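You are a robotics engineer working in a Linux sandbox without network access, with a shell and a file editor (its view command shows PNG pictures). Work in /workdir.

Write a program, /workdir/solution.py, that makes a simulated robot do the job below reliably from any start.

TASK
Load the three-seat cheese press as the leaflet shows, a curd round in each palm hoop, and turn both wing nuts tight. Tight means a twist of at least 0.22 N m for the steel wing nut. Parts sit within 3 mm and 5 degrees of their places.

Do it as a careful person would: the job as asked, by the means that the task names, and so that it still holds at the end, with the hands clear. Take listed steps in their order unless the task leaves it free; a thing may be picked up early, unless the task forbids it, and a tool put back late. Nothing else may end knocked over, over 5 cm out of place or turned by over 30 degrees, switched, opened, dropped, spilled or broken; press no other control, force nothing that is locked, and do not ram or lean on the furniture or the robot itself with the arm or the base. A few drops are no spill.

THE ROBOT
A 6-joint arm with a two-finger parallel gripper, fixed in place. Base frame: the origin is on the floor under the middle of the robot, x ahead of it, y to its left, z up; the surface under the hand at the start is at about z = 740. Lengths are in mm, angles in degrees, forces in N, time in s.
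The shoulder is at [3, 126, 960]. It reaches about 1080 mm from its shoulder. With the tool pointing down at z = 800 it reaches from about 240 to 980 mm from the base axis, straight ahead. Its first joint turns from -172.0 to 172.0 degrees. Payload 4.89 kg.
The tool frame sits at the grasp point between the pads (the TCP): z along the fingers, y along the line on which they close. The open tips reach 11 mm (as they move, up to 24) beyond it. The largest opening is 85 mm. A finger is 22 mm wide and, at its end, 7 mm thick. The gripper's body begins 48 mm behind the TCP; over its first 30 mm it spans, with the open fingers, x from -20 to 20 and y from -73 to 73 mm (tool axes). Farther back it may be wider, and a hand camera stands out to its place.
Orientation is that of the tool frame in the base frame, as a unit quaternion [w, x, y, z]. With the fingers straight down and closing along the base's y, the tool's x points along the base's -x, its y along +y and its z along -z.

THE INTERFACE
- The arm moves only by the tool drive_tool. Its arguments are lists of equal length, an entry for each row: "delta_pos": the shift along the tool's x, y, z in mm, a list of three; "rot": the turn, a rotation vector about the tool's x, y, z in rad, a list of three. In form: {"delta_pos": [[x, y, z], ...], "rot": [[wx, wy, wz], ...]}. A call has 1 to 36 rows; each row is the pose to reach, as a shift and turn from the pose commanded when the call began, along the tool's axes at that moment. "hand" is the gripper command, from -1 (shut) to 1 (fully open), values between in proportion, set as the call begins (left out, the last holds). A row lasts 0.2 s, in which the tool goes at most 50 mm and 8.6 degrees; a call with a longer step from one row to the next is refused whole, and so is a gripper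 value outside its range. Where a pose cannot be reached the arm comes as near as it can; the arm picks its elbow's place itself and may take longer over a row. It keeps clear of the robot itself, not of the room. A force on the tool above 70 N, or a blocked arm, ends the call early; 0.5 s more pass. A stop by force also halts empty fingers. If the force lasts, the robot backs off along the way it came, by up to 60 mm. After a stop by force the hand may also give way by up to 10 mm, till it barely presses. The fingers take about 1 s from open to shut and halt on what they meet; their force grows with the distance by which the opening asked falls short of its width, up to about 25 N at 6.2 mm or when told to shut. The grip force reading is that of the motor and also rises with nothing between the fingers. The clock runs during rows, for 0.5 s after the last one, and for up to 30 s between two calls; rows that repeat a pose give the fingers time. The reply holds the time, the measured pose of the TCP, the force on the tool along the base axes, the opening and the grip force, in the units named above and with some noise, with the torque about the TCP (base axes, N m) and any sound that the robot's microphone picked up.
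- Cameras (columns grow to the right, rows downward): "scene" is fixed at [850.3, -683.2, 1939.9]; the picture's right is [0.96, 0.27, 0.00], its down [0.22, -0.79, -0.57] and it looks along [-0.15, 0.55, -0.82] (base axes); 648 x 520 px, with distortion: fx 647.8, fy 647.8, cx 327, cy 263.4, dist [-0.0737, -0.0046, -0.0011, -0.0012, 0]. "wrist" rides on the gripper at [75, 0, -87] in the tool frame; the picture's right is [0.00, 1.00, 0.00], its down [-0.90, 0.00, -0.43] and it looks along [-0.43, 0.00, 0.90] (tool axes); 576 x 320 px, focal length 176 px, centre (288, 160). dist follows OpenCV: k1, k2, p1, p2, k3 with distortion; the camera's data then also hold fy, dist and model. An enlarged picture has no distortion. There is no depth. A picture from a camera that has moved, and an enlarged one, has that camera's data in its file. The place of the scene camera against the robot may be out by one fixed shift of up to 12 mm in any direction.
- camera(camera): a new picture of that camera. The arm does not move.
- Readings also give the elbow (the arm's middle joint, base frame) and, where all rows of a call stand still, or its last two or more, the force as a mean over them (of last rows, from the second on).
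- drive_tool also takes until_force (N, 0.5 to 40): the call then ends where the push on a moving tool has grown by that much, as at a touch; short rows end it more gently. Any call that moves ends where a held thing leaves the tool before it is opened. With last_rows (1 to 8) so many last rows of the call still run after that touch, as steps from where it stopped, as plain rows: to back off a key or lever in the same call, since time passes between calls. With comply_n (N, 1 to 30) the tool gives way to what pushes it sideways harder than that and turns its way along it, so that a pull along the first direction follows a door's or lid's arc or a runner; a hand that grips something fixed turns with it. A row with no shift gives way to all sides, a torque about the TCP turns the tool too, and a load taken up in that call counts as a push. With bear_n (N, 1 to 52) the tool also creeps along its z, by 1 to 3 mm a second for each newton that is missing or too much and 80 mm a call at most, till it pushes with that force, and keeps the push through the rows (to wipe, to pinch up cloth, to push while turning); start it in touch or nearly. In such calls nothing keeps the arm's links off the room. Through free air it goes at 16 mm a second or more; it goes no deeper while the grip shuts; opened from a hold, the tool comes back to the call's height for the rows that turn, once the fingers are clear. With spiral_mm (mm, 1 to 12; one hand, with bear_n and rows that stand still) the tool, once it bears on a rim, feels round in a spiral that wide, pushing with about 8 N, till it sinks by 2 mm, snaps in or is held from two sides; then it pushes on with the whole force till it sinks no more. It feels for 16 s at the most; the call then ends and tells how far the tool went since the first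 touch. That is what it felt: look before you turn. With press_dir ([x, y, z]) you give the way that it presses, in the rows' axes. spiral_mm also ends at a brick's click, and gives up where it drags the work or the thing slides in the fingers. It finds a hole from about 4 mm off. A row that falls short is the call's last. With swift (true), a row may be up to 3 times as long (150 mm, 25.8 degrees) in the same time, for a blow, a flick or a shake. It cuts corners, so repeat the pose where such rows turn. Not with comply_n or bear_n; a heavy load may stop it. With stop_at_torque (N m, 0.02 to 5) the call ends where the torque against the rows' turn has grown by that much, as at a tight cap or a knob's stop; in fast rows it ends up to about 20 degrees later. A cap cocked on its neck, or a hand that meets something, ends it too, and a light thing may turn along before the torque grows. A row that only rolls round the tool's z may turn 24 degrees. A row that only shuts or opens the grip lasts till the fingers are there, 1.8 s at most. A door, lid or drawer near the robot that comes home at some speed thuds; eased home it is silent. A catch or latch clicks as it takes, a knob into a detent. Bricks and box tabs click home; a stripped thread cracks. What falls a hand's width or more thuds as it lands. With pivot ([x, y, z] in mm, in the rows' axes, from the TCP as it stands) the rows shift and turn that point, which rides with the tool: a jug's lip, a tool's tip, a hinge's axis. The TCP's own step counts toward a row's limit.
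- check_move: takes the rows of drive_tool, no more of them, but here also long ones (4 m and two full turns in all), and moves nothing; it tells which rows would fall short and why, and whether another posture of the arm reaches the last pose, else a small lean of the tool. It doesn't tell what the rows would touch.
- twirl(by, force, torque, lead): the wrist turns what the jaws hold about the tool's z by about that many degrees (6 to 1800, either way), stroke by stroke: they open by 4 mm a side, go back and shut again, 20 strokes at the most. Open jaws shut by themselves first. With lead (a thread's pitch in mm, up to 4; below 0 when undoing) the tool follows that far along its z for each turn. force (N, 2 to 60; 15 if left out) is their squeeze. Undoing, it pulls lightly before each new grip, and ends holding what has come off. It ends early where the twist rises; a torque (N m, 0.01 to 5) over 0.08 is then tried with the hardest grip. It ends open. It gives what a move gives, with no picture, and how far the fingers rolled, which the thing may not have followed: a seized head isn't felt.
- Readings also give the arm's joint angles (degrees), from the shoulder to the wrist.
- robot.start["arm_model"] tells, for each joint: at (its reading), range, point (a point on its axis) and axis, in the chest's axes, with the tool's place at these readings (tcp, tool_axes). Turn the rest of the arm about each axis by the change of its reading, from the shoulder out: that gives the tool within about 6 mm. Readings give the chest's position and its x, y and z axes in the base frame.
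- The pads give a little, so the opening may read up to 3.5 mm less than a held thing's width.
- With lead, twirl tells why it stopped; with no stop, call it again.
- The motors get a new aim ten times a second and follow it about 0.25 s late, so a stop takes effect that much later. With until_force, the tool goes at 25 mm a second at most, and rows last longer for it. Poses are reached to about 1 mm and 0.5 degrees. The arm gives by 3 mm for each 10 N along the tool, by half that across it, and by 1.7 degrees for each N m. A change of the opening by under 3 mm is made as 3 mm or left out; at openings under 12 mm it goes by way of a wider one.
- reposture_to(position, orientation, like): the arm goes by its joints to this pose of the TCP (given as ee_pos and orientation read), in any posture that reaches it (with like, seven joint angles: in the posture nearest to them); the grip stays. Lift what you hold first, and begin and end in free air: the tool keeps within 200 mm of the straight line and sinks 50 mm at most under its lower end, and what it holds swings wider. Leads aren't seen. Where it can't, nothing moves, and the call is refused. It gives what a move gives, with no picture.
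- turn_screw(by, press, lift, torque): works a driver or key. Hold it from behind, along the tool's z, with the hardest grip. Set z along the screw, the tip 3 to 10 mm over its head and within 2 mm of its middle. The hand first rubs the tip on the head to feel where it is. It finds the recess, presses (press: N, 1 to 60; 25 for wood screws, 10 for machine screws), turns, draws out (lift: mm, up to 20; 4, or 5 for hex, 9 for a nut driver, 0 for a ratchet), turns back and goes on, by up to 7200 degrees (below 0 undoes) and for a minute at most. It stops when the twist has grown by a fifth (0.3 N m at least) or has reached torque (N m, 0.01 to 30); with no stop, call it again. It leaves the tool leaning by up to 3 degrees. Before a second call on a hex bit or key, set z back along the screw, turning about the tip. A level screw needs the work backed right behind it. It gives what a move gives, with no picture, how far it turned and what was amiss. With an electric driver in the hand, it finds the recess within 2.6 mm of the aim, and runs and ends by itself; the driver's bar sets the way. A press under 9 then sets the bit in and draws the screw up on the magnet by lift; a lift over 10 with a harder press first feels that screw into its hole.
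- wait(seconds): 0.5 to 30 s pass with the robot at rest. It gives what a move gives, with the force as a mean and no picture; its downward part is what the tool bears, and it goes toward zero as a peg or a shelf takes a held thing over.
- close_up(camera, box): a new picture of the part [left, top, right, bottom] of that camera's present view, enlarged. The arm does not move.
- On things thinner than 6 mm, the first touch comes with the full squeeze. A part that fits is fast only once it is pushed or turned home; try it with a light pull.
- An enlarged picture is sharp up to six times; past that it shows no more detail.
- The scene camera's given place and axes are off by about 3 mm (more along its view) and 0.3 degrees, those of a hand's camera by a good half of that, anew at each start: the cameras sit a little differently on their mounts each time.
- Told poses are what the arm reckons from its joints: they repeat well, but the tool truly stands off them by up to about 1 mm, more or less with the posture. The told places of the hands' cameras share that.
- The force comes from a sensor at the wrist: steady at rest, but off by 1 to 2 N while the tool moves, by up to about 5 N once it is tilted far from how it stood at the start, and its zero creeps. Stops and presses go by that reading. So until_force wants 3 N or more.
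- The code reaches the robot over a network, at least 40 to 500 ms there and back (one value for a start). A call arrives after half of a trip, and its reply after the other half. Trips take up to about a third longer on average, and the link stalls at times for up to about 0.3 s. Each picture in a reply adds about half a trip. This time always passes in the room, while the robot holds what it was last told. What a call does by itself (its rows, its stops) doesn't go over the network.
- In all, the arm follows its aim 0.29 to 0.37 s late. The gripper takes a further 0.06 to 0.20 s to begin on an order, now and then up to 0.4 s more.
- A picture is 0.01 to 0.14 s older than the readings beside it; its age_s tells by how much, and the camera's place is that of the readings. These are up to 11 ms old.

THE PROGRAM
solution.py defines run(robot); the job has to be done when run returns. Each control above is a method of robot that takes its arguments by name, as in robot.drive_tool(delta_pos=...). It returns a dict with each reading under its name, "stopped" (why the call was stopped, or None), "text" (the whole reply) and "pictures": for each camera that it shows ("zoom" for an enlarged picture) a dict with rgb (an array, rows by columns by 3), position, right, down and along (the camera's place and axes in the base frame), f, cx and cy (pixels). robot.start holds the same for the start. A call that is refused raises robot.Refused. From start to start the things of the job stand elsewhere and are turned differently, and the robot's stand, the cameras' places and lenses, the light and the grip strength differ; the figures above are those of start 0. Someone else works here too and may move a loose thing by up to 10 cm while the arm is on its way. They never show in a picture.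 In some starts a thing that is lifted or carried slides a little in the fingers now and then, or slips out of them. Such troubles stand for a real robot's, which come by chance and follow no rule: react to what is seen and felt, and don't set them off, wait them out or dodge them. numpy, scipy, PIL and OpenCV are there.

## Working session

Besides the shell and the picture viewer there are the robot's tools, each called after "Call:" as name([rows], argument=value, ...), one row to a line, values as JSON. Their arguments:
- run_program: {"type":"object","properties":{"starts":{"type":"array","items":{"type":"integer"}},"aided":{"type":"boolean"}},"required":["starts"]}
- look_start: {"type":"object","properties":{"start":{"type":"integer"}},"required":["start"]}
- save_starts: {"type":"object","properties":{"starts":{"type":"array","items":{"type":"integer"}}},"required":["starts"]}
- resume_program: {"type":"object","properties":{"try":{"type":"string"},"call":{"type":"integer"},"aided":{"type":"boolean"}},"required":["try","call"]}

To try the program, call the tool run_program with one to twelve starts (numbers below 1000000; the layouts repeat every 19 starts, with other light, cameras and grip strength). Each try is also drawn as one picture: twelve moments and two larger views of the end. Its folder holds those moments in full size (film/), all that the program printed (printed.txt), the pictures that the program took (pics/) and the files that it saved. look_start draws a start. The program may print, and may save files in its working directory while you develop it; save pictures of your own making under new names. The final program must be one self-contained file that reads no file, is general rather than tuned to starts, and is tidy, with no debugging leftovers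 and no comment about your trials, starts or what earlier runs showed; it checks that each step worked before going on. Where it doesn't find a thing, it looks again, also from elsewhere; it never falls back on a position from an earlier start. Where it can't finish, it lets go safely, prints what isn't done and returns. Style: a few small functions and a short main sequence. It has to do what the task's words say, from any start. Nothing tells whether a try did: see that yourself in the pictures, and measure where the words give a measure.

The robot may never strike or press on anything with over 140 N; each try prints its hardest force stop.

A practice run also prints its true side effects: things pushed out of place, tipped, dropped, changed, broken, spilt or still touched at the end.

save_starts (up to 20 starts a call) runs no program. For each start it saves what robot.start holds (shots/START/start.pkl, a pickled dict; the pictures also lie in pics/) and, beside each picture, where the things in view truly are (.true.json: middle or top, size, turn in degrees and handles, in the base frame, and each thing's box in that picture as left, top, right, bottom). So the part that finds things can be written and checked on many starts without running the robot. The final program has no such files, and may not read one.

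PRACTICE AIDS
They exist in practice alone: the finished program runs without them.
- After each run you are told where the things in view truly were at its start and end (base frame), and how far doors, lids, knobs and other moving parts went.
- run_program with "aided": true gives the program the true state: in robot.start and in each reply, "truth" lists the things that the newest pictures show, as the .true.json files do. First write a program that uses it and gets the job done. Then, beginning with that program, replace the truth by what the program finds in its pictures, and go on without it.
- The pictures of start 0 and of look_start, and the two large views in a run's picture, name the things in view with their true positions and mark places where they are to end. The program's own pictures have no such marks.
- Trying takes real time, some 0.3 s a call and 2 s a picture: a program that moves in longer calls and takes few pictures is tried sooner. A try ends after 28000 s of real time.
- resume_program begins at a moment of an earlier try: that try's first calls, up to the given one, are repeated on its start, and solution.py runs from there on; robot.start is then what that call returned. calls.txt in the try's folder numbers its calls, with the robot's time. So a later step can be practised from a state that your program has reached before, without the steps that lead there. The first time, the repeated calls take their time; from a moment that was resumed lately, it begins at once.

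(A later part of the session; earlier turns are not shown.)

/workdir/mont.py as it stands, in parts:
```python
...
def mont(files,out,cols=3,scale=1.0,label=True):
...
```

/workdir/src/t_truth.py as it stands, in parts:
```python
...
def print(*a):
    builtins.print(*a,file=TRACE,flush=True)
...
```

Call:
run_program(starts=[0,1,2,3,4,5], aided=true)

```text
start 0: the program ran to its end; ended at 745 s after 465 calls; force stops 0; side effects: none; picture: runs/013_start0/film.png
truly, at the start (base frame, mm): three-seat press bed middle [564.0, 65.0, 805.0], turned -155.0 degrees; plaited palm hoop middle [720.0, 293.0, 762.0], turned 138.0 degrees; fresh curd round middle [264.0, 280.0, 755.0], turned 142.0 degrees; beech follower middle [912.0, -205.0, 758.0], turned 68.0 degrees; plaited palm hoop middle [853.0, 167.0, 762.0], turned -34.0 degrees; fresh curd round middle [535.0, 536.0, 755.0], turned -145.0 degrees; beech follower middle [827.0, -118.0, 758.0], turned 99.0 degrees; plaited palm hoop middle [775.0, 50.0, 762.0], turned 120.0 degrees; fresh curd round middle [405.0, 143.0, 755.0], turned 108.0 degrees; beech follower middle [972.0, -44.0, 758.0], turned -36.0 degrees; dark press beam middle [669.0, 253.0, 750.0], turned -45.0 degrees; brass collar middle [541.0, 286.0, 746.0], turned -31.0 degrees; brass collar middle [517.0, 220.0, 746.0], turned 95.0 degrees; steel wing nut middle [209.0, 465.0, 747.0], turned 142.0 degrees; steel wing nut middle [498.0, 417.0, 747.0], turned -166.0 degrees; white draining board middle [378.0, 378.0, 745.0], turned -45.0 degrees
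truly, at the end (base frame, mm): three-seat press bed middle [564.0, 65.0, 805.0], turned -155.0 degrees; plaited palm hoop middle [563.0, 66.0, 783.0], turned 132.0 degrees; beech follower middle [492.0, 31.0, 809.0], turned 108.0 degrees; plaited palm hoop middle [492.0, 31.0, 783.0], turned -26.0 degrees; beech follower middle [636.0, 100.0, 809.0], turned 142.0 degrees; plaited palm hoop middle [636.0, 100.0, 783.0], turned 141.0 degrees; beech follower middle [564.0, 65.0, 809.0], turned -17.0 degrees; dark press beam middle [564.0, 65.0, 844.0], turned 26.0 degrees; brass collar middle [447.0, 10.0, 871.0], turned -36.0 degrees; brass collar middle [682.0, 121.0, 850.0], turned 87.0 degrees; steel wing nut middle [451.0, 266.0, 747.0], turned 151.0 degrees; steel wing nut middle [681.0, 121.0, 869.0], turned 4.0 degrees; white draining board middle [378.0, 378.0, 745.0], turned -45.0 degrees; press leaflet middle [832.0, 416.0, 873.0], turned -49.0 degrees
Not done: a nut could not be picked up

start 1: the program crashed; ended at 679 s after 360 calls; force stops 0; side effects: none; picture: runs/013_start1/film.png
truly, at the start (base frame, mm): three-seat press bed middle [568.0, 294.0, 805.0], turned -49.0 degrees; plaited palm hoop middle [688.0, 51.0, 762.0], turned -93.0 degrees; fresh curd round middle [428.0, 668.0, 755.0], turned -20.0 degrees; beech follower middle [909.0, -88.0, 758.0], turned 126.0 degrees; plaited palm hoop middle [956.0, 100.0, 762.0], turned 16.0 degrees; fresh curd round middle [243.0, 544.0, 761.0], turned -54.0 degrees; beech follower middle [785.0, 267.0, 758.0], turned 53.0 degrees; plaited palm hoop middle [615.0, -23.0, 762.0], turned 13.0 degrees; fresh curd round middle [525.0, 606.0, 755.0], turned -17.0 degrees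; beech follower middle [870.0, 220.0, 758.0], turned -159.0 degrees; dark press beam middle [651.0, 430.0, 750.0], turned 127.0 degrees; brass collar middle [407.0, 591.0, 746.0], turned 177.0 degrees; brass collar middle [167.0, 409.0, 746.0], turned -120.0 degrees; steel wing nut middle [306.0, 665.0, 747.0], turned 103.0 degrees; steel wing nut middle [391.0, 300.0, 747.0], turned 18.0 degrees
truly, at the end (base frame, mm): three-seat press bed middle [568.0, 295.0, 805.0], turned -49.0 degrees; plaited palm hoop middle [516.0, 355.0, 783.0], turned -142.0 degrees; beech follower middle [620.0, 234.0, 809.0], turned 77.0 degrees; plaited palm hoop middle [620.0, 235.0, 783.0], turned -31.0 degrees; fresh curd round middle [621.0, 237.0, 776.0], turned -174.0 degrees; beech follower middle [516.0, 355.0, 809.0], turned -11.0 degrees; plaited palm hoop middle [568.0, 295.0, 783.0], turned -36.0 degrees; beech follower middle [568.0, 295.0, 809.0], turned 137.0 degrees; dark press beam middle [568.0, 295.0, 845.0], turned 131.0 degrees; brass collar middle [482.0, 394.0, 850.0], turned 66.0 degrees; brass collar middle [652.0, 198.0, 872.0], turned 117.0 degrees; steel wing nut middle [654.0, 199.0, 891.0], turned -161.0 degrees; steel wing nut middle [483.0, 393.0, 869.0], turned 157.0 degrees; press leaflet middle [882.0, 453.0, 873.0], turned -39.0 degrees; white draining board middle [351.0, 480.0, 745.0], turned -48.0 degrees
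Traceback (most recent call last):
  File "solution.py", line 548, in run
    job.load('nut', stud, STUD_TOP, 125.6)
    ~~~~~~~~^^^^^^^^^^^^^^^^^^^^^^^^^^^^^^
  File "solution.py", line 502, in load
    self.run_down(part, hold)
    ~~~~~~~~~~~~~^^^^^^^^^^^^
  File "solution.py", line 529, in run_down
    arm.drive([shift(*(nut.pose - arm.pose)[:2, 3]) @ arm.pose @ spin('z', -a) for a in np.linspace(0, 340, 17)[1:]])
    ~~~~~~~~~^^^^^^^^^^^^^^^^^^^^^^^^^^^^^^^^^^^^^^^^^^^^^^^^^^^^^^^^^^^^^^^^^^^^^^^^^^^^^^^^^^^^^^^^^^^^^^^^^^^^^^^^
  File "solution.py", line 119, in drive
    self.note(self.robot.drive_tool(
              ~~~~~~~~~~~~~~~~~~~~~^
Refused: row 1 steps farther than a row can; nothing moved

start 2: the program ran to its end; ended at 723 s after 411 calls; force stops 0; side effects: none; picture: runs/013_start2/film.png
truly, at the start (base frame, mm): three-seat press bed middle [570.0, 205.0, 805.0], turned -44.0 degrees; plaited palm hoop middle [780.0, 47.0, 762.0], turned -110.0 degrees; fresh curd round middle [211.0, 379.0, 755.0], turned -24.0 degrees; beech follower middle [451.0, 94.0, 758.0], turned 82.0 degrees; plaited palm hoop middle [965.0, -118.0, 762.0], turned 112.0 degrees; fresh curd round middle [362.0, 386.0, 765.0], turned 7.0 degrees; beech follower middle [591.0, 19.0, 758.0], turned -71.0 degrees; plaited palm hoop middle [919.0, -15.0, 762.0], turned 83.0 degrees; fresh curd round middle [647.0, 396.0, 755.0], turned 88.0 degrees; beech follower middle [670.0, -84.0, 758.0], turned -108.0 degrees; dark press beam middle [795.0, 211.0, 750.0], turned 143.0 degrees; brass collar middle [501.0, 421.0, 746.0], turned -48.0 degrees; brass collar middle [438.0, 518.0, 746.0], turned 89.0 degrees; steel wing nut middle [574.0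, 345.0, 747.0], turned 94.0 degrees; steel wing nut middle [379.0, 615.0, 747.0], turned 82.0 degrees; white draining board middle [351.0, 426.0, 745.0], turned -60.0 degrees
truly, at the end (base frame, mm): three-seat press bed middle [570.0, 205.0, 805.0], turned -44.0 degrees; plaited palm hoop middle [513.0, 261.0, 783.0], turned -155.0 degrees; beech follower middle [570.0, 206.0, 809.0], turned 23.0 degrees; plaited palm hoop middle [628.0, 149.0, 783.0], turned 61.0 degrees; beech follower middle [513.0, 260.0, 809.0], turned -112.0 degrees; plaited palm hoop middle [570.0, 205.0, 783.0], turned 41.0 degrees; beech follower middle [627.0, 149.0, 809.0], turned -137.0 degrees; dark press beam middle [570.0, 205.0, 844.0], turned 136.0 degrees; brass collar middle [663.0, 115.0, 872.0], turned -45.0 degrees; steel wing nut middle [664.0, 117.0, 890.0], turned 168.0 degrees; press leaflet middle [807.0, 476.0, 873.0], turned -47.0 degrees

start 3: the program ran to its end; ended at 681 s after 368 calls; force stops 0; side effects: none; picture: runs/013_start3/film.png
truly, at the start (base frame, mm): three-seat press bed middle [597.0, 182.0, 805.0], turned -45.0 degrees; plaited palm hoop middle [511.0, 47.0, 762.0], turned -97.0 degrees; fresh curd round middle [481.0, 422.0, 755.0], turned 82.0 degrees; beech follower middle [844.0, 54.0, 758.0], turned -160.0 degrees; plaited palm hoop middle [925.0, -6.0, 762.0], turned 131.0 degrees; fresh curd round middle [359.0, 234.0, 755.0], turned -174.0 degrees; beech follower middle [806.0, -123.0, 758.0], turned 30.0 degrees; plaited palm hoop middle [1013.0, -111.0, 762.0], turned 149.0 degrees; fresh curd round middle [391.0, 333.0, 765.0], turned 165.0 degrees; beech follower middle [618.0, -23.0, 758.0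], turned -161.0 degrees; dark press beam middle [697.0, 242.0, 750.0], turned -41.0 degrees; brass collar middle [404.0, 185.0, 746.0], turned 49.0 degrees; brass collar middle [748.0, 280.0, 746.0], turned 153.0 degrees; steel wing nut middle [400.0, 511.0, 747.0], turned 102.0 degrees; steel wing nut middle [211.0, 367.0, 747.0], turned 3.0 degrees; white draining board middle [394.0, 368.0, 745.0], turned -43.0 degrees
truly, at the end (base frame, mm): three-seat press bed middle [597.0, 182.0, 805.0], turned -45.0 degrees; plaited palm hoop middle [541.0, 239.0, 783.0], turned -137.0 degrees; beech follower middle [597.0, 182.0, 809.0], turned 155.0 degrees; plaited palm hoop middle [598.0, 182.0, 783.0], turned 86.0 degrees; beech follower middle [654.0, 125.0, 809.0], turned 1.0 degrees; plaited palm hoop middle [654.0, 126.0, 783.0], turned 106.0 degrees; beech follower middle [542.0, 239.0, 809.0], turned 153.0 degrees; dark press beam middle [597.0, 183.0, 843.0], turned -45.0 degrees; brass collar middle [688.0, 91.0, 868.0], turned -26.0 degrees; brass collar middle [505.0, 274.0, 850.0], turned 92.0 degrees; steel wing nut middle [505.0, 274.0, 869.0], turned -91.0 degrees; steel wing nut middle [242.0, 273.0, 747.0], turned -41.0 degrees; white draining board middle [394.0, 368.0, 745.0], turned -43.0 degrees
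Not done: a nut could not be picked up

start 4: the program crashed; ended at 201 s after 121 calls; force stops 0; side effects: none; picture: runs/013_start4/film.png
truly, at the start (base frame, mm): three-seat press bed middle [502.0, 292.0, 805.0], turned -46.0 degrees; plaited palm hoop middle [830.0, 208.0, 762.0], turned -114.0 degrees; fresh curd round middle [340.0, 438.0, 761.0], turned -2.0 degrees; beech follower middle [681.0, -55.0, 758.0], turned 120.0 degrees; plaited palm hoop middle [959.0, 121.0, 762.0], turned -18.0 degrees; fresh curd round middle [141.0, 614.0, 755.0], turned 162.0 degrees; beech follower middle [675.0, 157.0, 758.0], turned -28.0 degrees; plaited palm hoop middle [480.0, 69.0, 762.0], turned 105.0 degrees; fresh curd round middle [384.0, 237.0, 755.0], turned 162.0 degrees; beech follower middle [621.0, 66.0, 758.0], turned 166.0 degrees; dark press beam middle [578.0, 397.0, 750.0], turned -50.0 degrees; brass collar middle [277.0, 613.0, 746.0], turned 158.0 degrees; brass collar middle [252.0, 670.0, 746.0], turned 158.0 degrees; steel wing nut middle [365.0, 534.0, 747.0], turned -47.0 degrees; steel wing nut middle [343.0, 669.0, 747.0], turned 172.0 degrees; white draining board middle [264.0, 447.0, 745.0], turned -50.0 degrees
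truly, at the end (base frame, mm): three-seat press bed middle [502.0, 292.0, 805.0], turned -47.0 degrees; plaited palm hoop middle [502.0, 291.0, 783.0], turned -175.0 degrees; fresh curd round middle [340.0, 438.0, 761.0], turned -2.0 degrees; beech follower middle [681.0, -55.0, 758.0], turned 120.0 degrees; plaited palm hoop middle [558.0, 234.0, 783.0], turned -79.0 degrees; fresh curd round middle [141.0, 614.0, 755.0], turned 162.0 degrees; beech follower middle [675.0, 157.0, 758.0], turned -28.0 degrees; plaited palm hoop middle [446.0, 350.0, 783.0], turned -136.0 degrees; fresh curd round middle [446.0, 349.0, 776.0], turned 89.0 degrees; beech follower middle [621.0, 66.0, 758.0], turned 166.0 degrees; dark press beam middle [578.0, 397.0, 750.0], turned -50.0 degrees; brass collar middle [277.0, 613.0, 746.0], turned 158.0 degrees; steel wing nut middle [365.0, 534.0, 747.0], turned -47.0 degrees; steel wing nut middle [343.0, 669.0, 747.0], turned 172.0 degrees; white draining board middle [264.0, 447.0, 745.0], turned -50.0 degrees; press leaflet middle [736.0, 549.0, 873.0], turned -40.0 degrees
Traceback (most recent call last):
  File "solution.py", line 541, in run
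    job.load('curd', seat, 65, 21, release=49)
    ~~~~~~~~^^^^^^^^^^^^^^^^^^^^^^^^^^^^^^^^^^
  File "solution.py", line 471, in load
    hold = self.fetch(part)
  File "solution.py", line 460, in fetch
    self.set_aside(part, hold)
    ~~~~~~~~~~~~~~^^^^^^^^^^^^
  File "solution.py", line 447, in set_aside
    arm.lower(raised(pose, -6), [pose[2, 3]])
    ~~~~~~~~~^^^^^^^^^^^^^^^^^^^^^^^^^^^^^^^^
  File "solution.py", line 175, in lower
    return bool(self.drive([at_height(pose, z) for z in heights[1:] or heights], until_force=force))
                ~~~~~~~~~~^^^^^^^^^^^^^^^^^^^^^^^^^^^^^^^^^^^^^^^^^^^^^^^^^^^^^^^^^^^^^^^^^^^^^^^^^
  File "solution.py", line 119, in drive
    self.note(self.robot.drive_tool(
              ~~~~~~~~~~~~~~~~~~~~~^
Refused: row 1 steps farther than a row can; nothing moved

start 5: the program crashed; ended at 650 s after 403 calls; force stops 0; side effects: none; picture: runs/013_start5/film.png
truly, at the start (base frame, mm): three-seat press bed middle [376.0, -288.0, 805.0], turned -172.0 degrees; plaited palm hoop middle [587.0, -595.0, 762.0], turned 3.0 degrees; fresh curd round middle [603.0, 206.0, 755.0], turned -162.0 degrees; beech follower middle [458.0, -413.0, 758.0], turned -17.0 degrees; plaited palm hoop middle [609.0, -472.0, 762.0], turned -149.0 degrees; fresh curd round middle [320.0, -164.0, 755.0], turned -77.0 degrees; beech follower middle [772.0, -542.0, 758.0], turned 179.0 degrees; plaited palm hoop middle [489.0, -670.0, 762.0], turned 75.0 degrees; fresh curd round middle [377.0, 103.0, 755.0], turned 139.0 degrees; beech follower middle [381.0, -582.0, 758.0], turned 135.0 degrees; dark press beam middle [593.0, -237.0, 750.0], turned -99.0 degrees; brass collar middle [589.0, 54.0, 746.0], turned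 83.0 degrees; brass collar middle [690.0, 145.0, 746.0], turned -158.0 degrees; steel wing nut middle [414.0, -122.0, 747.0], turned 90.0 degrees; steel wing nut middle [505.0, -164.0, 747.0], turned -74.0 degrees; press leaflet middle [831.0, -187.0, 873.0], turned -85.0 degrees
truly, at the end (base frame, mm): three-seat press bed middle [374.0, -286.0, 805.0], turned -171.0 degrees; plaited palm hoop middle [373.0, -287.0, 783.0], turned 58.0 degrees; beech follower middle [454.0, -274.0, 809.0], turned 37.0 degrees; plaited palm hoop middle [453.0, -274.0, 783.0], turned -96.0 degrees; beech follower middle [294.0, -299.0, 809.0], turned -143.0 degrees; plaited palm hoop middle [294.0, -299.0, 783.0], turned 150.0 degrees; beech follower middle [373.0, -288.0, 809.0], turned -155.0 degrees; dark press beam middle [374.0, -286.0, 845.0], turned -171.0 degrees; brass collar middle [503.0, -266.0, 850.0], turned 91.0 degrees; brass collar middle [247.0, -307.0, 873.0], turned -164.0 degrees; steel wing nut middle [502.0, -266.0, 869.0], turned 107.0 degrees; steel wing nut middle [483.0, -170.0, 747.0], turned -46.0 degrees; white draining board middle [485.0, 50.0, 745.0], turned -90.0 degrees; press leaflet middle [838.0, -195.0, 873.0], turned -86.0 degrees
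Traceback (most recent call last):
  File "solution.py", line 548, in run
    job.load('nut', stud, STUD_TOP, 125.6)
    ~~~~~~~~^^^^^^^^^^^^^^^^^^^^^^^^^^^^^^
  File "solution.py", line 471, in load
    hold = self.fetch(part)
  File "solution.py", line 460, in fetch
    self.set_aside(part, hold)
    ~~~~~~~~~~~~~~^^^^^^^^^^^^
  File "solution.py", line 447, in set_aside
    arm.lower(raised(pose, -6), [pose[2, 3]])
    ~~~~~~~~~^^^^^^^^^^^^^^^^^^^^^^^^^^^^^^^^
  File "solution.py", line 175, in lower
    return bool(self.drive([at_height(pose, z) for z in heights[1:] or heights], until_force=force))
                ~~~~~~~~~~^^^^^^^^^^^^^^^^^^^^^^^^^^^^^^^^^^^^^^^^^^^^^^^^^^^^^^^^^^^^^^^^^^^^^^^^^
  File "solution.py", line 119, in drive
    self.note(self.robot.drive_tool(
              ~~~~~~~~~~~~~~~~~~~~~^
Refused: row 1 steps farther than a row can; nothing moved
```

```bash
cd /workdir; for d in runs/013_*; do echo == $d; grep -E "LOST|FOUND|SLID|SKIP|STUCK|BAD|left the tool|leant|stroke 0|Not done" $d/trace.txt | cut -c1-250; done
```

```text
== runs/013_start0
  held hoop off [-0.3  0.4  2.7] tilt 1 expected tilt 0 SLID
  held curd off [ 0.4 -0.5  4.9] tilt 0 expected tilt 0 SLID
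  FOUND elsewhere curd [587. 579. 740.] tilt 0 was [535. 536. 740.]
    t=199.4 p=[725.9, -82.6, 945.2] e=[89.5, -181.2, 0.2] F=[0.3, -0.1, -0.1] T=[0.02, 0.07, 0.0] w=0.0 gf=14.5 q6=-4.1  stopped in row 7: the held thing left the tool; the commande {'heard': 'thud'}
  LOST follower
  FOUND elsewhere follower [ 846. -123.  740.] tilt 0 was [726. -82. 904.]
  held beam off [-0.4 -0.4  3.5] tilt 1 expected tilt 0 SLID
    t=400.8 p=[682.1, 120.0, 945.1] e=[0.2, 0.0, 0.1] F=[-0.5, 0.0, 0.2] T=[-0.03, -0.07, -0.01] w=0.0 gf=19.5 q6=-146.1  stopped in row 20: the held thing left the tool; the command 
  LOST nut
  FOUND elsewhere nut [727.  47. 750.] tilt 103 was [682. 120. 905.]
  BAD WIDTH
  BAD WIDTH
  BAD WIDTH
  stroke 0 [681. 121. 866.] bed [564.  65. 740.]
    t=676.0 p=[489.2, 141.7, 945.3] e=[43.0, 131.5, 0.3] F=[0.3, -0.3, 0.3] T=[0.03, 0.09, -0.01] w=0.0 gf=20.4 q6=-102.7  stopped in row 13: the held thing left the tool; the command {'heard': 'thud'}
  LOST nut
  FOUND elsewhere nut [444. 256. 750.] tilt 103 was [489. 142. 905.]
== runs/013_start1
  stroke 0 [483. 392. 866.] bed [568. 294. 740.]
  STUCK
  stroke 0 [654. 199. 878.] bed [568. 295. 740.]
== runs/013_start2
  held hoop off [0.2 0.8 3.3] tilt 0 expected tilt 0 SLID
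  held hoop off [ 1.9 -0.2  3.2] tilt 2 expected tilt 0 SLID
  held beam off [-0.1 -0.2  1.9] tilt 0 expected tilt 0 SLID
  stroke 0 [477. 296. 866.] bed [570. 205. 740.]
  STUCK
  stroke 0 [663. 116. 878.] bed [570. 205. 740.]
== runs/013_start3
  stroke 0 [505. 274. 866.] bed [597. 182. 740.]
  BAD WIDTH
  BAD WIDTH
  BAD WIDTH
  BAD WIDTH
== runs/013_start4
  STUCK
  FOUND elsewhere hoop [ 700. -258.  740.] tilt 0 was [ 654. -175.  740.]
  STUCK
    t=200.6 p=[340.6, 437.5, 864.7] e=[172.2, 73.7, 59.7] F=[-0.4, 0.3, 0.4] T=[-0.03, -0.05, 0.0] w=38.8 gf=0.0 q6=-47.5  stopped in row 3: the held thing left the tool; the commande 
== runs/013_start5
  STUCK
  STUCK
  STUCK
  held curd off [ 0.3 -0.9  1.8] tilt 0 expected tilt 0 SLID
  held follower off [1.3 0.3 6.1] tilt 1 expected tilt 0 SLID
  STUCK
    t=422.1 p=[626.9, -118.3, 944.4] e=[125.8, 147.6, -0.6] F=[0.2, 0.5, 0.1] T=[-0.07, 0.04, 0.01] w=0.0 gf=19.9 q6=-41.8  stopped in row 5: the held thing left the tool; the commande 
  held nut off [ -3.6   1.5 163.9] tilt 0 expected tilt 0 SLID
  LOST nut
  FOUND elsewhere nut [ 630. -117.  740.] tilt 0 was [ 627. -118.  904.]
  stroke 0 [ 502. -266.  866.] bed [ 373. -286.  740.]
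  BAD WIDTH
  BAD WIDTH
  BAD WIDTH
    t=636.6 p=[483.9, -162.5, 772.1] e=[0.6, 0.6, 7.9] F=[-1.6, 4.2, 7.6] T=[-0.2, 0.01, 0.03] w=27.1 gf=21.7 q6=-44.9 {'hand': -1.0} stopped in row 2: the held thing left the tool; the commande 
  BAD WIDTH
    t=650.2 p=[479.8, -173.3, 841.5] e=[-112.6, 12.1, 51.4] F=[0.0, 0.3, -0.1] T=[-0.03, 0.0, 0.04] w=6.4 gf=1.2 q6=-92.8  stopped in row 2: the held thing left the tool; the commande 
```

```bash
cd /workdir; grep -n "stroke 0" runs/013_start1/trace.txt; awk '/placed nut/{f=1} f{print}' runs/013_start1/trace.txt | grep -v "hand" | cut -c1-210 | head -42; echo; grep -B4 -A3 STUCK runs/013_start4/trace.txt | cut -c1-260 | head -20
```

```text
268:  stroke 0 [483. 392. 866.] bed [568. 294. 740.]
358:  stroke 0 [654. 199. 878.] bed [568. 295. 740.]
  placed nut touched True high 0.8
    t=466.8 p=[482.3, 391.8, 905.1] e=[0.2, -0.4, -1.0] F=[-0.4, -2.3, 4.1] T=[-0.03, 0.02, 0.03] w=4.0 gf=36.2 q6=169.9 {'bear_n': 3, 'stop_at_torque': 0.15}  
  stroke 0 [483. 392. 866.] bed [568. 294. 740.]
    t=473.8 p=[483.4, 392.8, 904.4] e=[0.4, 0.8, -0.6] F=[0.2, 0.5, 0.2] T=[-0.07, 0.04, 0.0] w=58.1 gf=0.0 q6=-170.1   
    t=483.1 p=[483.3, 392.4, 903.0] e=[-0.1, 0.0, -1.4] F=[0.0, -0.6, 2.9] T=[0.01, 0.0, 0.05] w=4.0 gf=36.4 q6=169.9 {'bear_n': 3, 'stop_at_torque': 0.15}  
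  stroke 1 [483. 393. 864.] bed [568. 294. 740.]
    t=489.6 p=[483.0, 393.2, 902.4] e=[0.0, 0.2, -0.3] F=[0.0, 0.3, -0.3] T=[-0.04, 0.02, 0.02] w=58.1 gf=0.0 q6=-170.2   
    t=497.7 p=[483.2, 392.7, 901.0] e=[0.1, 0.2, -1.4] F=[-1.2, -4.0, 2.7] T=[-0.12, 0.02, 0.05] w=4.0 gf=36.7 q6=169.8 {'bear_n': 3, 'stop_at_torque': 0.15}  
  stroke 2 [483. 393. 862.] bed [568. 294. 740.]
    t=504.6 p=[482.3, 393.5, 899.6] e=[-0.7, 0.5, -1.4] F=[-0.3, 0.1, 0.4] T=[-0.01, -0.06, 0.01] w=57.8 gf=0.1 q6=-170.1   
    t=512.5 p=[483.1, 392.4, 899.1] e=[0.0, -0.2, -1.2] F=[3.0, -3.3, 2.0] T=[-0.04, 0.04, 0.05] w=4.0 gf=36.1 q6=169.6 {'bear_n': 3, 'stop_at_torque': 0.15}  
  stroke 3 [483. 393. 862.] bed [568. 294. 740.]
    t=519.5 p=[482.9, 394.1, 898.4] e=[-0.1, 1.1, -0.8] F=[0.2, -0.1, -0.5] T=[0.01, 0.04, 0.02] w=58.1 gf=0.1 q6=-170.3   
    t=527.2 p=[483.1, 392.8, 898.1] e=[-0.3, 0.1, -1.1] F=[3.0, -2.5, 2.2] T=[-0.09, -0.01, 0.05] w=4.0 gf=36.3 q6=169.9 {'bear_n': 3, 'stop_at_torque': 0.15}  
  stroke 4 [483. 393. 860.] bed [568. 294. 740.]
    t=534.1 p=[482.1, 394.2, 896.6] e=[-0.9, 1.2, -1.5] F=[0.2, 0.2, 0.3] T=[-0.03, 0.03, 0.01] w=58.1 gf=0.1 q6=-170.1   
    t=542.2 p=[483.0, 392.6, 896.5] e=[0.0, -0.1, -1.4] F=[0.8, -5.4, 4.9] T=[-0.12, -0.02, 0.04] w=4.0 gf=36.3 q6=169.8 {'bear_n': 3, 'stop_at_torque': 0.15}  
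  stroke 5 [483. 393. 860.] bed [568. 294. 740.]
    t=549.2 p=[482.3, 394.7, 894.9] e=[-0.7, 1.7, -1.7] F=[-0.4, 0.4, 0.2] T=[-0.07, -0.05, 0.01] w=58.1 gf=0.1 q6=-170.3   
    t=559.3 p=[483.1, 393.1, 895.5] e=[-0.2, 0.1, -1.2] F=[1.6, -6.4, 4.4] T=[-0.08, 0.0, 0.07] w=4.0 gf=36.3 q6=169.9 {'bear_n': 3, 'stop_at_torque': 0.15}  
  stroke 6 [483. 393. 858.] bed [568. 294. 740.]
    t=566.6 p=[481.8, 394.9, 894.2] e=[-1.2, 1.9, -1.3] F=[-0.2, 0.2, 0.2] T=[-0.04, -0.02, 0.01] w=58.1 gf=0.1 q6=-170.0   
    t=578.0 p=[482.7, 393.0, 894.3] e=[-0.1, 0.2, -1.2] F=[1.1, -5.8, 3.0] T=[-0.06, -0.07, 0.09] w=4.0 gf=36.1 q6=169.6 {'bear_n': 3, 'stop_at_torque': 0.15}  
  stroke 7 [483. 393. 856.] bed [568. 294. 740.]
    t=584.9 p=[482.4, 395.3, 892.6] e=[-0.6, 2.3, -1.8] F=[-0.1, 0.5, 0.2] T=[-0.07, -0.01, 0.01] w=58.4 gf=0.0 q6=-170.4   
    t=588.6 p=[483.5, 393.0, 894.1] e=[0.1, -0.2, -0.1] F=[0.4, 0.4, 0.1] T=[-0.06, 0.06, -0.06] w=4.0 gf=36.0 q6=-146.3 {'bear_n': 3, 'stop_at_torque': 0.15} stopped in row 3: the torque grew by the amount ask
  stroke 8 [483. 393. 856.] bed [568. 294. 740.]
    t=590.3 p=[483.5, 393.0, 894.1] e=[0.0, 0.0, 0.0] F=[0.0, 1.2, 0.1] T=[-0.11, 0.04, -0.01] w=4.0 gf=36.1 q6=-146.3   
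    t=592.3 p=[483.5, 393.0, 894.1] e=[0.0, 0.0, 0.0] F=[0.1, 0.6, -0.1] T=[-0.08, 0.03, 0.0] w=4.0 gf=36.6 q6=-141.6 {'stop_at_torque': 0.1} stopped in row 4: the torque grew by the amount asked; the c 
    t=593.6 p=[483.5, 393.0, 894.1] e=[0.0, 0.0, 0.0] F=[0.3, 0.4, 0.1] T=[-0.05, 0.05, 0.02] w=4.0 gf=36.1 q6=-141.7   
    t=597.8 p=[483.5, 392.8, 894.1] e=[0.0, -0.2, 0.0] F=[-0.1, 0.7, -0.3] T=[-0.12, -0.03, 0.01] w=4.0 gf=36.6 q6=-129.2 {'stop_at_torque': 0.1} stopped in row 10: the torque grew by the amount asked; the  
    t=599.1 p=[483.5, 392.8, 894.1] e=[0.0, 0.0, 0.0] F=[-0.1, 0.5, -0.4] T=[-0.07, -0.01, 0.01] w=4.0 gf=36.5 q6=-129.4   
    t=600.5 p=[483.5, 392.8, 894.0] e=[0.0, 0.0, -0.1] F=[0.1, 0.5, 0.2] T=[-0.06, 0.0, 0.01] w=4.0 gf=35.5 q6=-127.1 {'stop_at_torque': 0.1} stopped in row 3: the torque grew by the amount asked; the c 
    t=601.8 p=[483.5, 392.8, 894.0] e=[0.0, 0.0, 0.0] F=[0.0, 0.6, 0.1] T=[-0.08, 0.01, 0.02] w=4.0 gf=36.7 q6=-127.2   
    t=604.7 p=[483.2, 392.7, 944.9] e=[-0.3, -0.1, -0.1] F=[0.1, -0.1, -0.4] T=[0.0, 0.01, 0.01] w=20.8 gf=0.0 q6=-127.2   
  now [-130.5    0.8  116.5] 0
nut 130.0
  grasp nut [294. 662. 750.] room 43 yaw 13 lean -45 tilt 103
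    t=613.9 p=[320.6, 667.7, 795.2] e=[0.2, -0.6, -0.3] F=[1.7, 0.5, 0.8] T=[-0.03, 0.07, 0.04] w=60.1 gf=0.0 q6=27.7   
    t=615.4 p=[320.6, 668.9, 795.3] e=[0.2, 0.6, 0.1] F=[1.5, 0.3, 0.6] T=[0.0, 0.08, 0.02] w=60.1 gf=0.0 q6=27.8   
    t=618.0 p=[319.7, 667.6, 764.8] e=[-0.7, -0.7, -0.2] F=[1.6, 0.4, 1.1] T=[0.01, 0.03, 0.04] w=60.1 gf=0.0 q6=27.6 {'until_force': 4}  
  aside [213. 434. 742.] tilt 13

    t=79.1 p=[502.2, 291.2, 814.3] e=[-0.2, -0.4, -0.1] F=[0.1, 0.2, 0.1] T=[-0.02, 0.03, 0.0] w=58.7 gf=24.5 q6=65.2   
  held hoop off [0.4 0.3 0.9] tilt 0 expected tilt 0 
    t=81.8 p=[502.6, 291.6, 807.1] e=[0.2, 0.0, 7.7] F=[0.0, -0.8, -0.1] T=[0.01, -0.01, -0.01] w=58.7 gf=24.6 q6=64.5 {'until_force': 4} stopped in row 9: the force on the tool changed by as much a 
  placed hoop touched True high 4.7
  STUCK
    t=99.6 p=[502.4, 290.3, 802.3] e=[-0.2, -1.3, -4.8] F=[-2.4, 5.9, 8.2] T=[-0.02, 0.19, -0.12] w=58.7 gf=24.7 q6=64.2 {'bear_n': 6, 'spiral_mm': 4}  {'the tool went since the first touch': [-0.4, -1.5, -0.8]}
2, -0.15, 5.91]
wrist_torque: [-0.02, 0.19, -0.12]
--
    t=147.8 p=[556.0, 233.9, 814.2] e=[-0.2, -0.2, -0.5] F=[-0.4, 0.3, 0.3] T=[-0.03, -0.05, 0.02] w=58.7 gf=24.6 q6=58.2   
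  held hoop off [-0.1 -0.4  0.5] tilt 0 expected tilt 0 
    t=150.4 p=[555.9, 234.0, 807.6] e=[-0.3, -0.1, 7.9] F=[-0.2, 0.0, -0.1] T=[0.01, -0.02, -0.01] w=58.7 gf=25.1 q6=58.2 {'until_force': 4} stopped in row 8: the force on the tool changed by as much a 
  placed hoop touched True high 4.9
  STUCK
    t=156.1 p=[557.3, 234.5, 803.0] e=[1.4, 0.5, -4.6] F=[-0.8, 0.6, 2.0] T=[-0.05, 0.02, 0.01] w=58.7 gf=24.9 q6=56.7 {'bear_n': 6, 'spiral_mm': 4} stopped in row 3: it sank and bears again, or is held from t {'the tool went since the first touch': [1.2, 0.3,
s: [11.2, 25.3, 0.0, 114.3, 139.1, 90.2, 56.7]
elbow: [237.0, 41.9, 1343.9]
```

```bash
cd /workdir; grep -h -E "placed|grasp" runs/013_start5/trace.txt | cut -c1-100 | tr '\n' ';'; echo; grep -B3 -A2 STUCK runs/013_start5/trace.txt | cut -c1-200 | head -14; echo; grep -h -B8 "BAD WIDTH" runs/013_start3/trace.txt | cut -c1-170 | head -20
```

```text
  grasp hoop [ 609. -472.  740.] room 43 yaw 315 lean 0 tilt 0;  placed hoop touched True high 4.4;  grasp hoop [ 587. -595.  740.] room 31 yaw 315 lean 0 tilt 0;  placed hoop touched True high 4.2;  grasp hoop [ 489. -670.  740.] room 85 yaw 300 lean 0 tilt 0;  placed hoop touched True high 4.5;  grasp curd [ 320. -164.  740.] room 32 yaw 330 lean 0 tilt 0;  placed curd touched False high -0.3;  grasp curd [377. 103. 740.] room 46 yaw 15 lean 0 tilt 0;  placed curd touched False high -0.2;  grasp curd [603. 206. 740.] room 49 yaw 15 lean 0 tilt 0;  placed curd touched False high -0.4;  grasp follower [ 458. -413.  740.] room 47 yaw 315 lean 0 tilt 0;  placed follower touched True high 0.0;  grasp follower [ 381. -582.  740.] room 99 yaw 300 lean 0 tilt 0;  placed follower touched True high 0.2;  grasp follower [ 772. -542.  740.] room 99 yaw 330 lean 10 tilt 0;  grasp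 follower [720.  31. 740.] room 57 yaw 0 lean 0 tilt 1;  placed follower touched True high 0.3;  grasp beam [ 593. -237.  740.] room 13 yaw -99 lean 0 tilt 0;  placed beam touched True high 4.5;  grasp collar [589.  54. 740.] room 53 yaw 0 lean 0 tilt 0;  placed collar touched True high -0.5;  grasp collar [690. 145. 740.] room 99 yaw 15 lean 0 tilt 0;  placed collar touched True high -0.0;  grasp nut [ 402. -122.  750.] room 19 yaw 0 lean -45 tilt 103;  grasp nut [ 628. -117.  740.] room 78 yaw 18 lean 0 tilt 13;  grasp nut [ 630. -117.  740.] room 78 yaw 16 lean 0 tilt 0;  placed nut touched True high 1.1;  grasp nut [ 517. -161.  750.] room 1 yaw 16 lean 0 tilt 103;  grasp nut [ 518. -162.  750.] room 0 yaw 16 lean 0 tilt 103;  grasp nut [ 518. -162.  750.] room 0 yaw 16 lean 0 tilt 103;  grasp nut [ 518. -162.  750.] room 0 yaw 16 lean 0 tilt 103;  grasp nut [ 502. -160.  750.] room 5 yaw -122 lean 0 tilt 103;  grasp nut [ 502. -160.  750.] room 5 yaw -122 lean 0 tilt 103;  grasp nut [ 503. -155.  750.] room 6 yaw 23 lean 0 tilt 103;  grasp nut [ 502. -161.  750.] room 10 yaw 7 lean 0 tilt 103;
  held hoop off [ 0.2 -0.3  0.2] tilt 0 expected tilt 0 
    t=50.9 p=[455.1, -277.2, 807.0] e=[0.1, -0.1, 7.4] F=[0.9, -0.1, 0.4] T=[0.0, 0.14, 0.03] w=58.9 gf=24.7 q6=-59.0 {'until_force': 4} stopped in row 8: the force on the tool changed by as much a 
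  placed hoop touched True high 4.4
  STUCK
    t=56.1 p=[454.1, -274.8, 803.2] e=[-1.0, 2.4, -3.8] F=[0.2, 0.5, -0.1] T=[-0.07, 0.03, 0.01] w=58.9 gf=24.8 q6=-59.4 {'bear_n': 6, 'spiral_mm': 4} stopped in row 3: it sank and bears again, or is 
, 18.1, 0.0, 126.4, 145.0, 90.2, -59.4]
--
  held hoop off [ 0.5 -0.5 -0.5] tilt 0 expected tilt 0 
    t=79.1 p=[376.6, -287.6, 807.3] e=[0.8, 0.2, 7.2] F=[0.5, 0.5, -0.1] T=[-0.04, 0.08, 0.02] w=58.9 gf=24.6 q6=-69.6 {'until_force': 4} stopped in row 8: the force on the tool changed by as much a 
  placed hoop touched True high 4.2
  STUCK
    t=97.0 p=[373.3, -284.7, 802.7] e=[-3.3, 2.9, -4.6] F=[-0.9, -1.6, 4.5] T=[0.06, 0.16, 0.07] w=58.9 gf=24.0 q6=-71.6 {'bear_n': 6, 'spiral_mm': 4}  {'the tool went since the first touch': [-3.0, 2
orce: [-0.09, 0.39, 5.5]
--

    t=607.0 p=[280.9, 286.4, 763.9] e=[0.3, 0.4, 5.9] F=[-0.2, -0.4, 0.8] T=[0.02, -0.02, 0.04] w=46.0 gf=41.2 q6=-21.9 {'until_force': 3.0} stopped in row 10: the force 
    t=608.8 p=[280.9, 286.4, 763.9] e=[0.0, 0.0, 0.0] F=[-0.2, -0.6, 0.4] T=[0.05, -0.02, 0.04] w=60.4 gf=0.0 q6=-21.9 {'hand': 0.41176470588235303}  
  grasp nut [292. 301. 750.] room 70 yaw 52 lean 0 tilt 103
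    t=611.0 p=[280.5, 286.4, 945.2] e=[-0.2, 0.2, 0.2] F=[0.4, 0.1, -0.2] T=[-0.03, 0.07, 0.02] w=60.4 gf=0.1 q6=-21.7 {'hand': 0.41176470588235303}  
    t=613.3 p=[279.5, 286.4, 794.1] e=[-0.4, -0.2, -0.1] F=[0.0, -0.1, 0.7] T=[-0.01, 0.01, 0.03] w=60.4 gf=0.2 q6=-22.3   
    t=615.0 p=[280.3, 286.6, 793.6] e=[0.4, 0.0, -0.5] F=[-0.3, 0.0, 0.6] T=[0.0, -0.04, 0.04] w=60.4 gf=0.0 q6=-22.3   
    t=617.8 p=[280.5, 286.8, 764.5] e=[0.6, 0.2, 0.8] F=[0.3, -0.3, 0.4] T=[0.02, 0.06, 0.04] w=60.4 gf=0.1 q6=-22.3 {'until_force': 4}  
    t=619.8 p=[282.5, 286.5, 771.7] e=[2.0, -0.3, 7.2] F=[3.9, -6.4, 22.0] T=[0.22, 0.27, 0.1] w=29.2 gf=41.0 q6=-22.7 {'hand': -1.0}  
  BAD WIDTH
--
  grasp nut [291. 302. 750.] room 70 yaw 53 lean 0 tilt 103
    t=626.3 p=[280.2, 287.0, 945.0] e=[0.3, 0.4, 0.0] F=[0.0, -0.3, -0.3] T=[0.03, 0.01, 0.0] w=60.4 gf=0.0 q6=-22.1 {'hand': 0.41176470588235303}  
  grasp nut [288. 286. 750.] room 62 yaw 11 lean 0 tilt 103
    t=629.4 p=[269.0, 282.7, 945.3] e=[-0.3, 0.0, 0.3] F=[-0.4, -0.5, 0.5] T=[0.07, -0.04, 0.03] w=60.4 gf=0.1 q6=19.9 {'hand': 0.41176470588235303}  
    t=631.8 p=[269.9, 281.7, 794.3] e=[0.6, -1.0, 0.1] F=[0.0, 0.0, 0.7] T=[-0.01, 0.02, 0.04] w=60.4 gf=0.0 q6=19.6   
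    t=633.4 p=[269.5, 283.0, 794.2] e=[0.2, 0.3, -0.1] F=[-0.3, -0.5, 0.3] T=[0.04, -0.04, 0.04] w=60.4 gf=0.1 q6=20.2   
    t=636.2 p=[269.2, 283.0, 763.7] e=[-0.1, 0.3, -0.0] F=[-0.3, -0.6, -0.1] T=[0.08, -0.02, 0.03] w=60.4 gf=0.1 q6=20.4 {'until_force': 4}  
    t=639.0 p=[269.9, 284.7, 772.1] e=[0.7, 1.7, 8.4] F=[-4.3, 7.2, 24.1] T=[-0.35, -0.07, -0.03] w=28.0 gf=42.3 q6=21.1 {'hand': -1.0}  
  BAD WIDTH
--
```

```bash
cd /workdir; cat > ds.py <<'EOF'
import pickle,cv2,numpy as np,glob
def load(d):
    L=pickle.load(open(d+'/log.pkl','rb'))
    return L
def rgb(e): return cv2.imdecode(e['pic']['png'],1)[:,:,::-1].copy()
def pic(e): return dict(e['pic'],rgb=rgb(e))
EOF
python3 - <<'EOF'
from ds import *; from mont import mont
L=load('runs/013_start1'); L2=load('runs/011_start7')
ims=[rgb(e)[:,:,::-1] for e in L+L2 if e['tag']=='survey']
print(len(ims)); mont(ims[:12],'tmp/m.png',3,0.9)
EOF
```

```text
11
```

View /workdir/tmp/m.png

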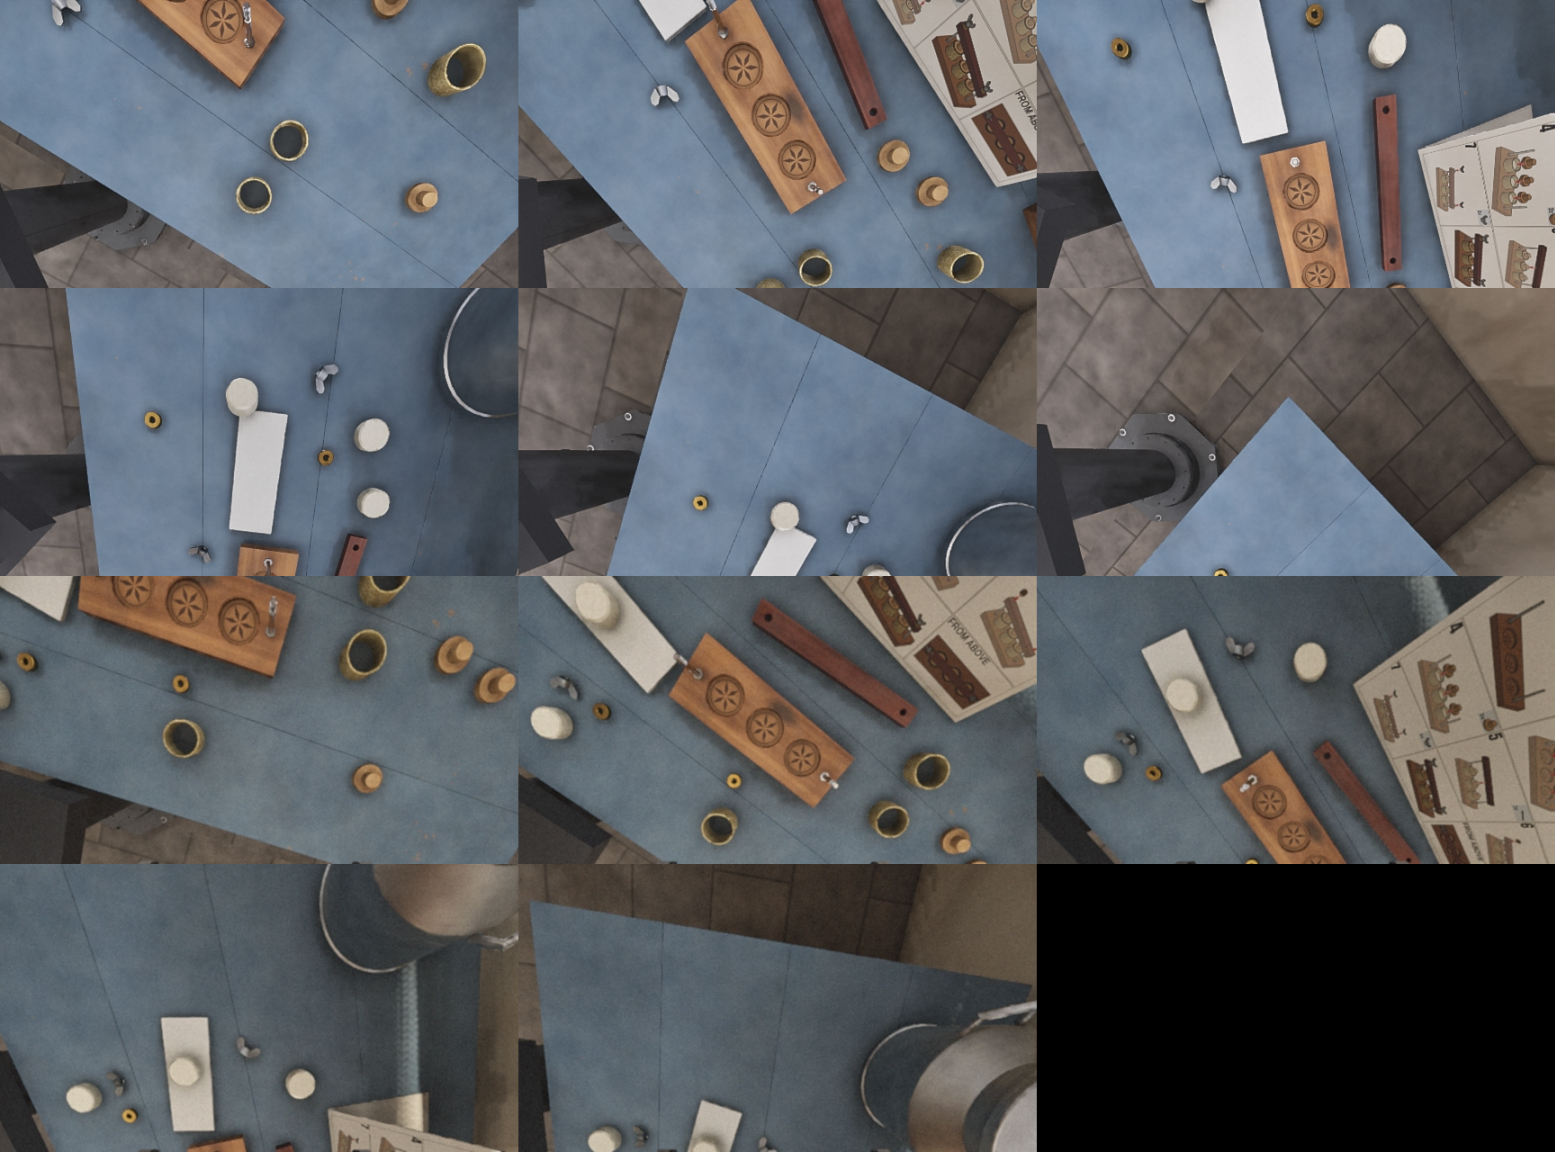

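```bash
cd /workdir; python3 - <<'EOF'
from ds import *; from mont import mont
def pick(run,tags):
    L=load(run); out=[]
    for t,k in tags:
        c=[e for e in L if e['tag']==t]
        im=rgb(c[k])[:,:,::-1].copy(); cv2.putText(im,t,(4,20),0,0.7,(0,255,255),2); out.append(im)
    return out
tags=[(a+' '+n,0) for n in ('hoop','curd','follower','beam','collar','nut') for a in ('far','near','held','done')]
mont(pick('runs/013_start2',tags),'tmp/m.png',4,0.7)
EOF
```

```text
(no output)
```

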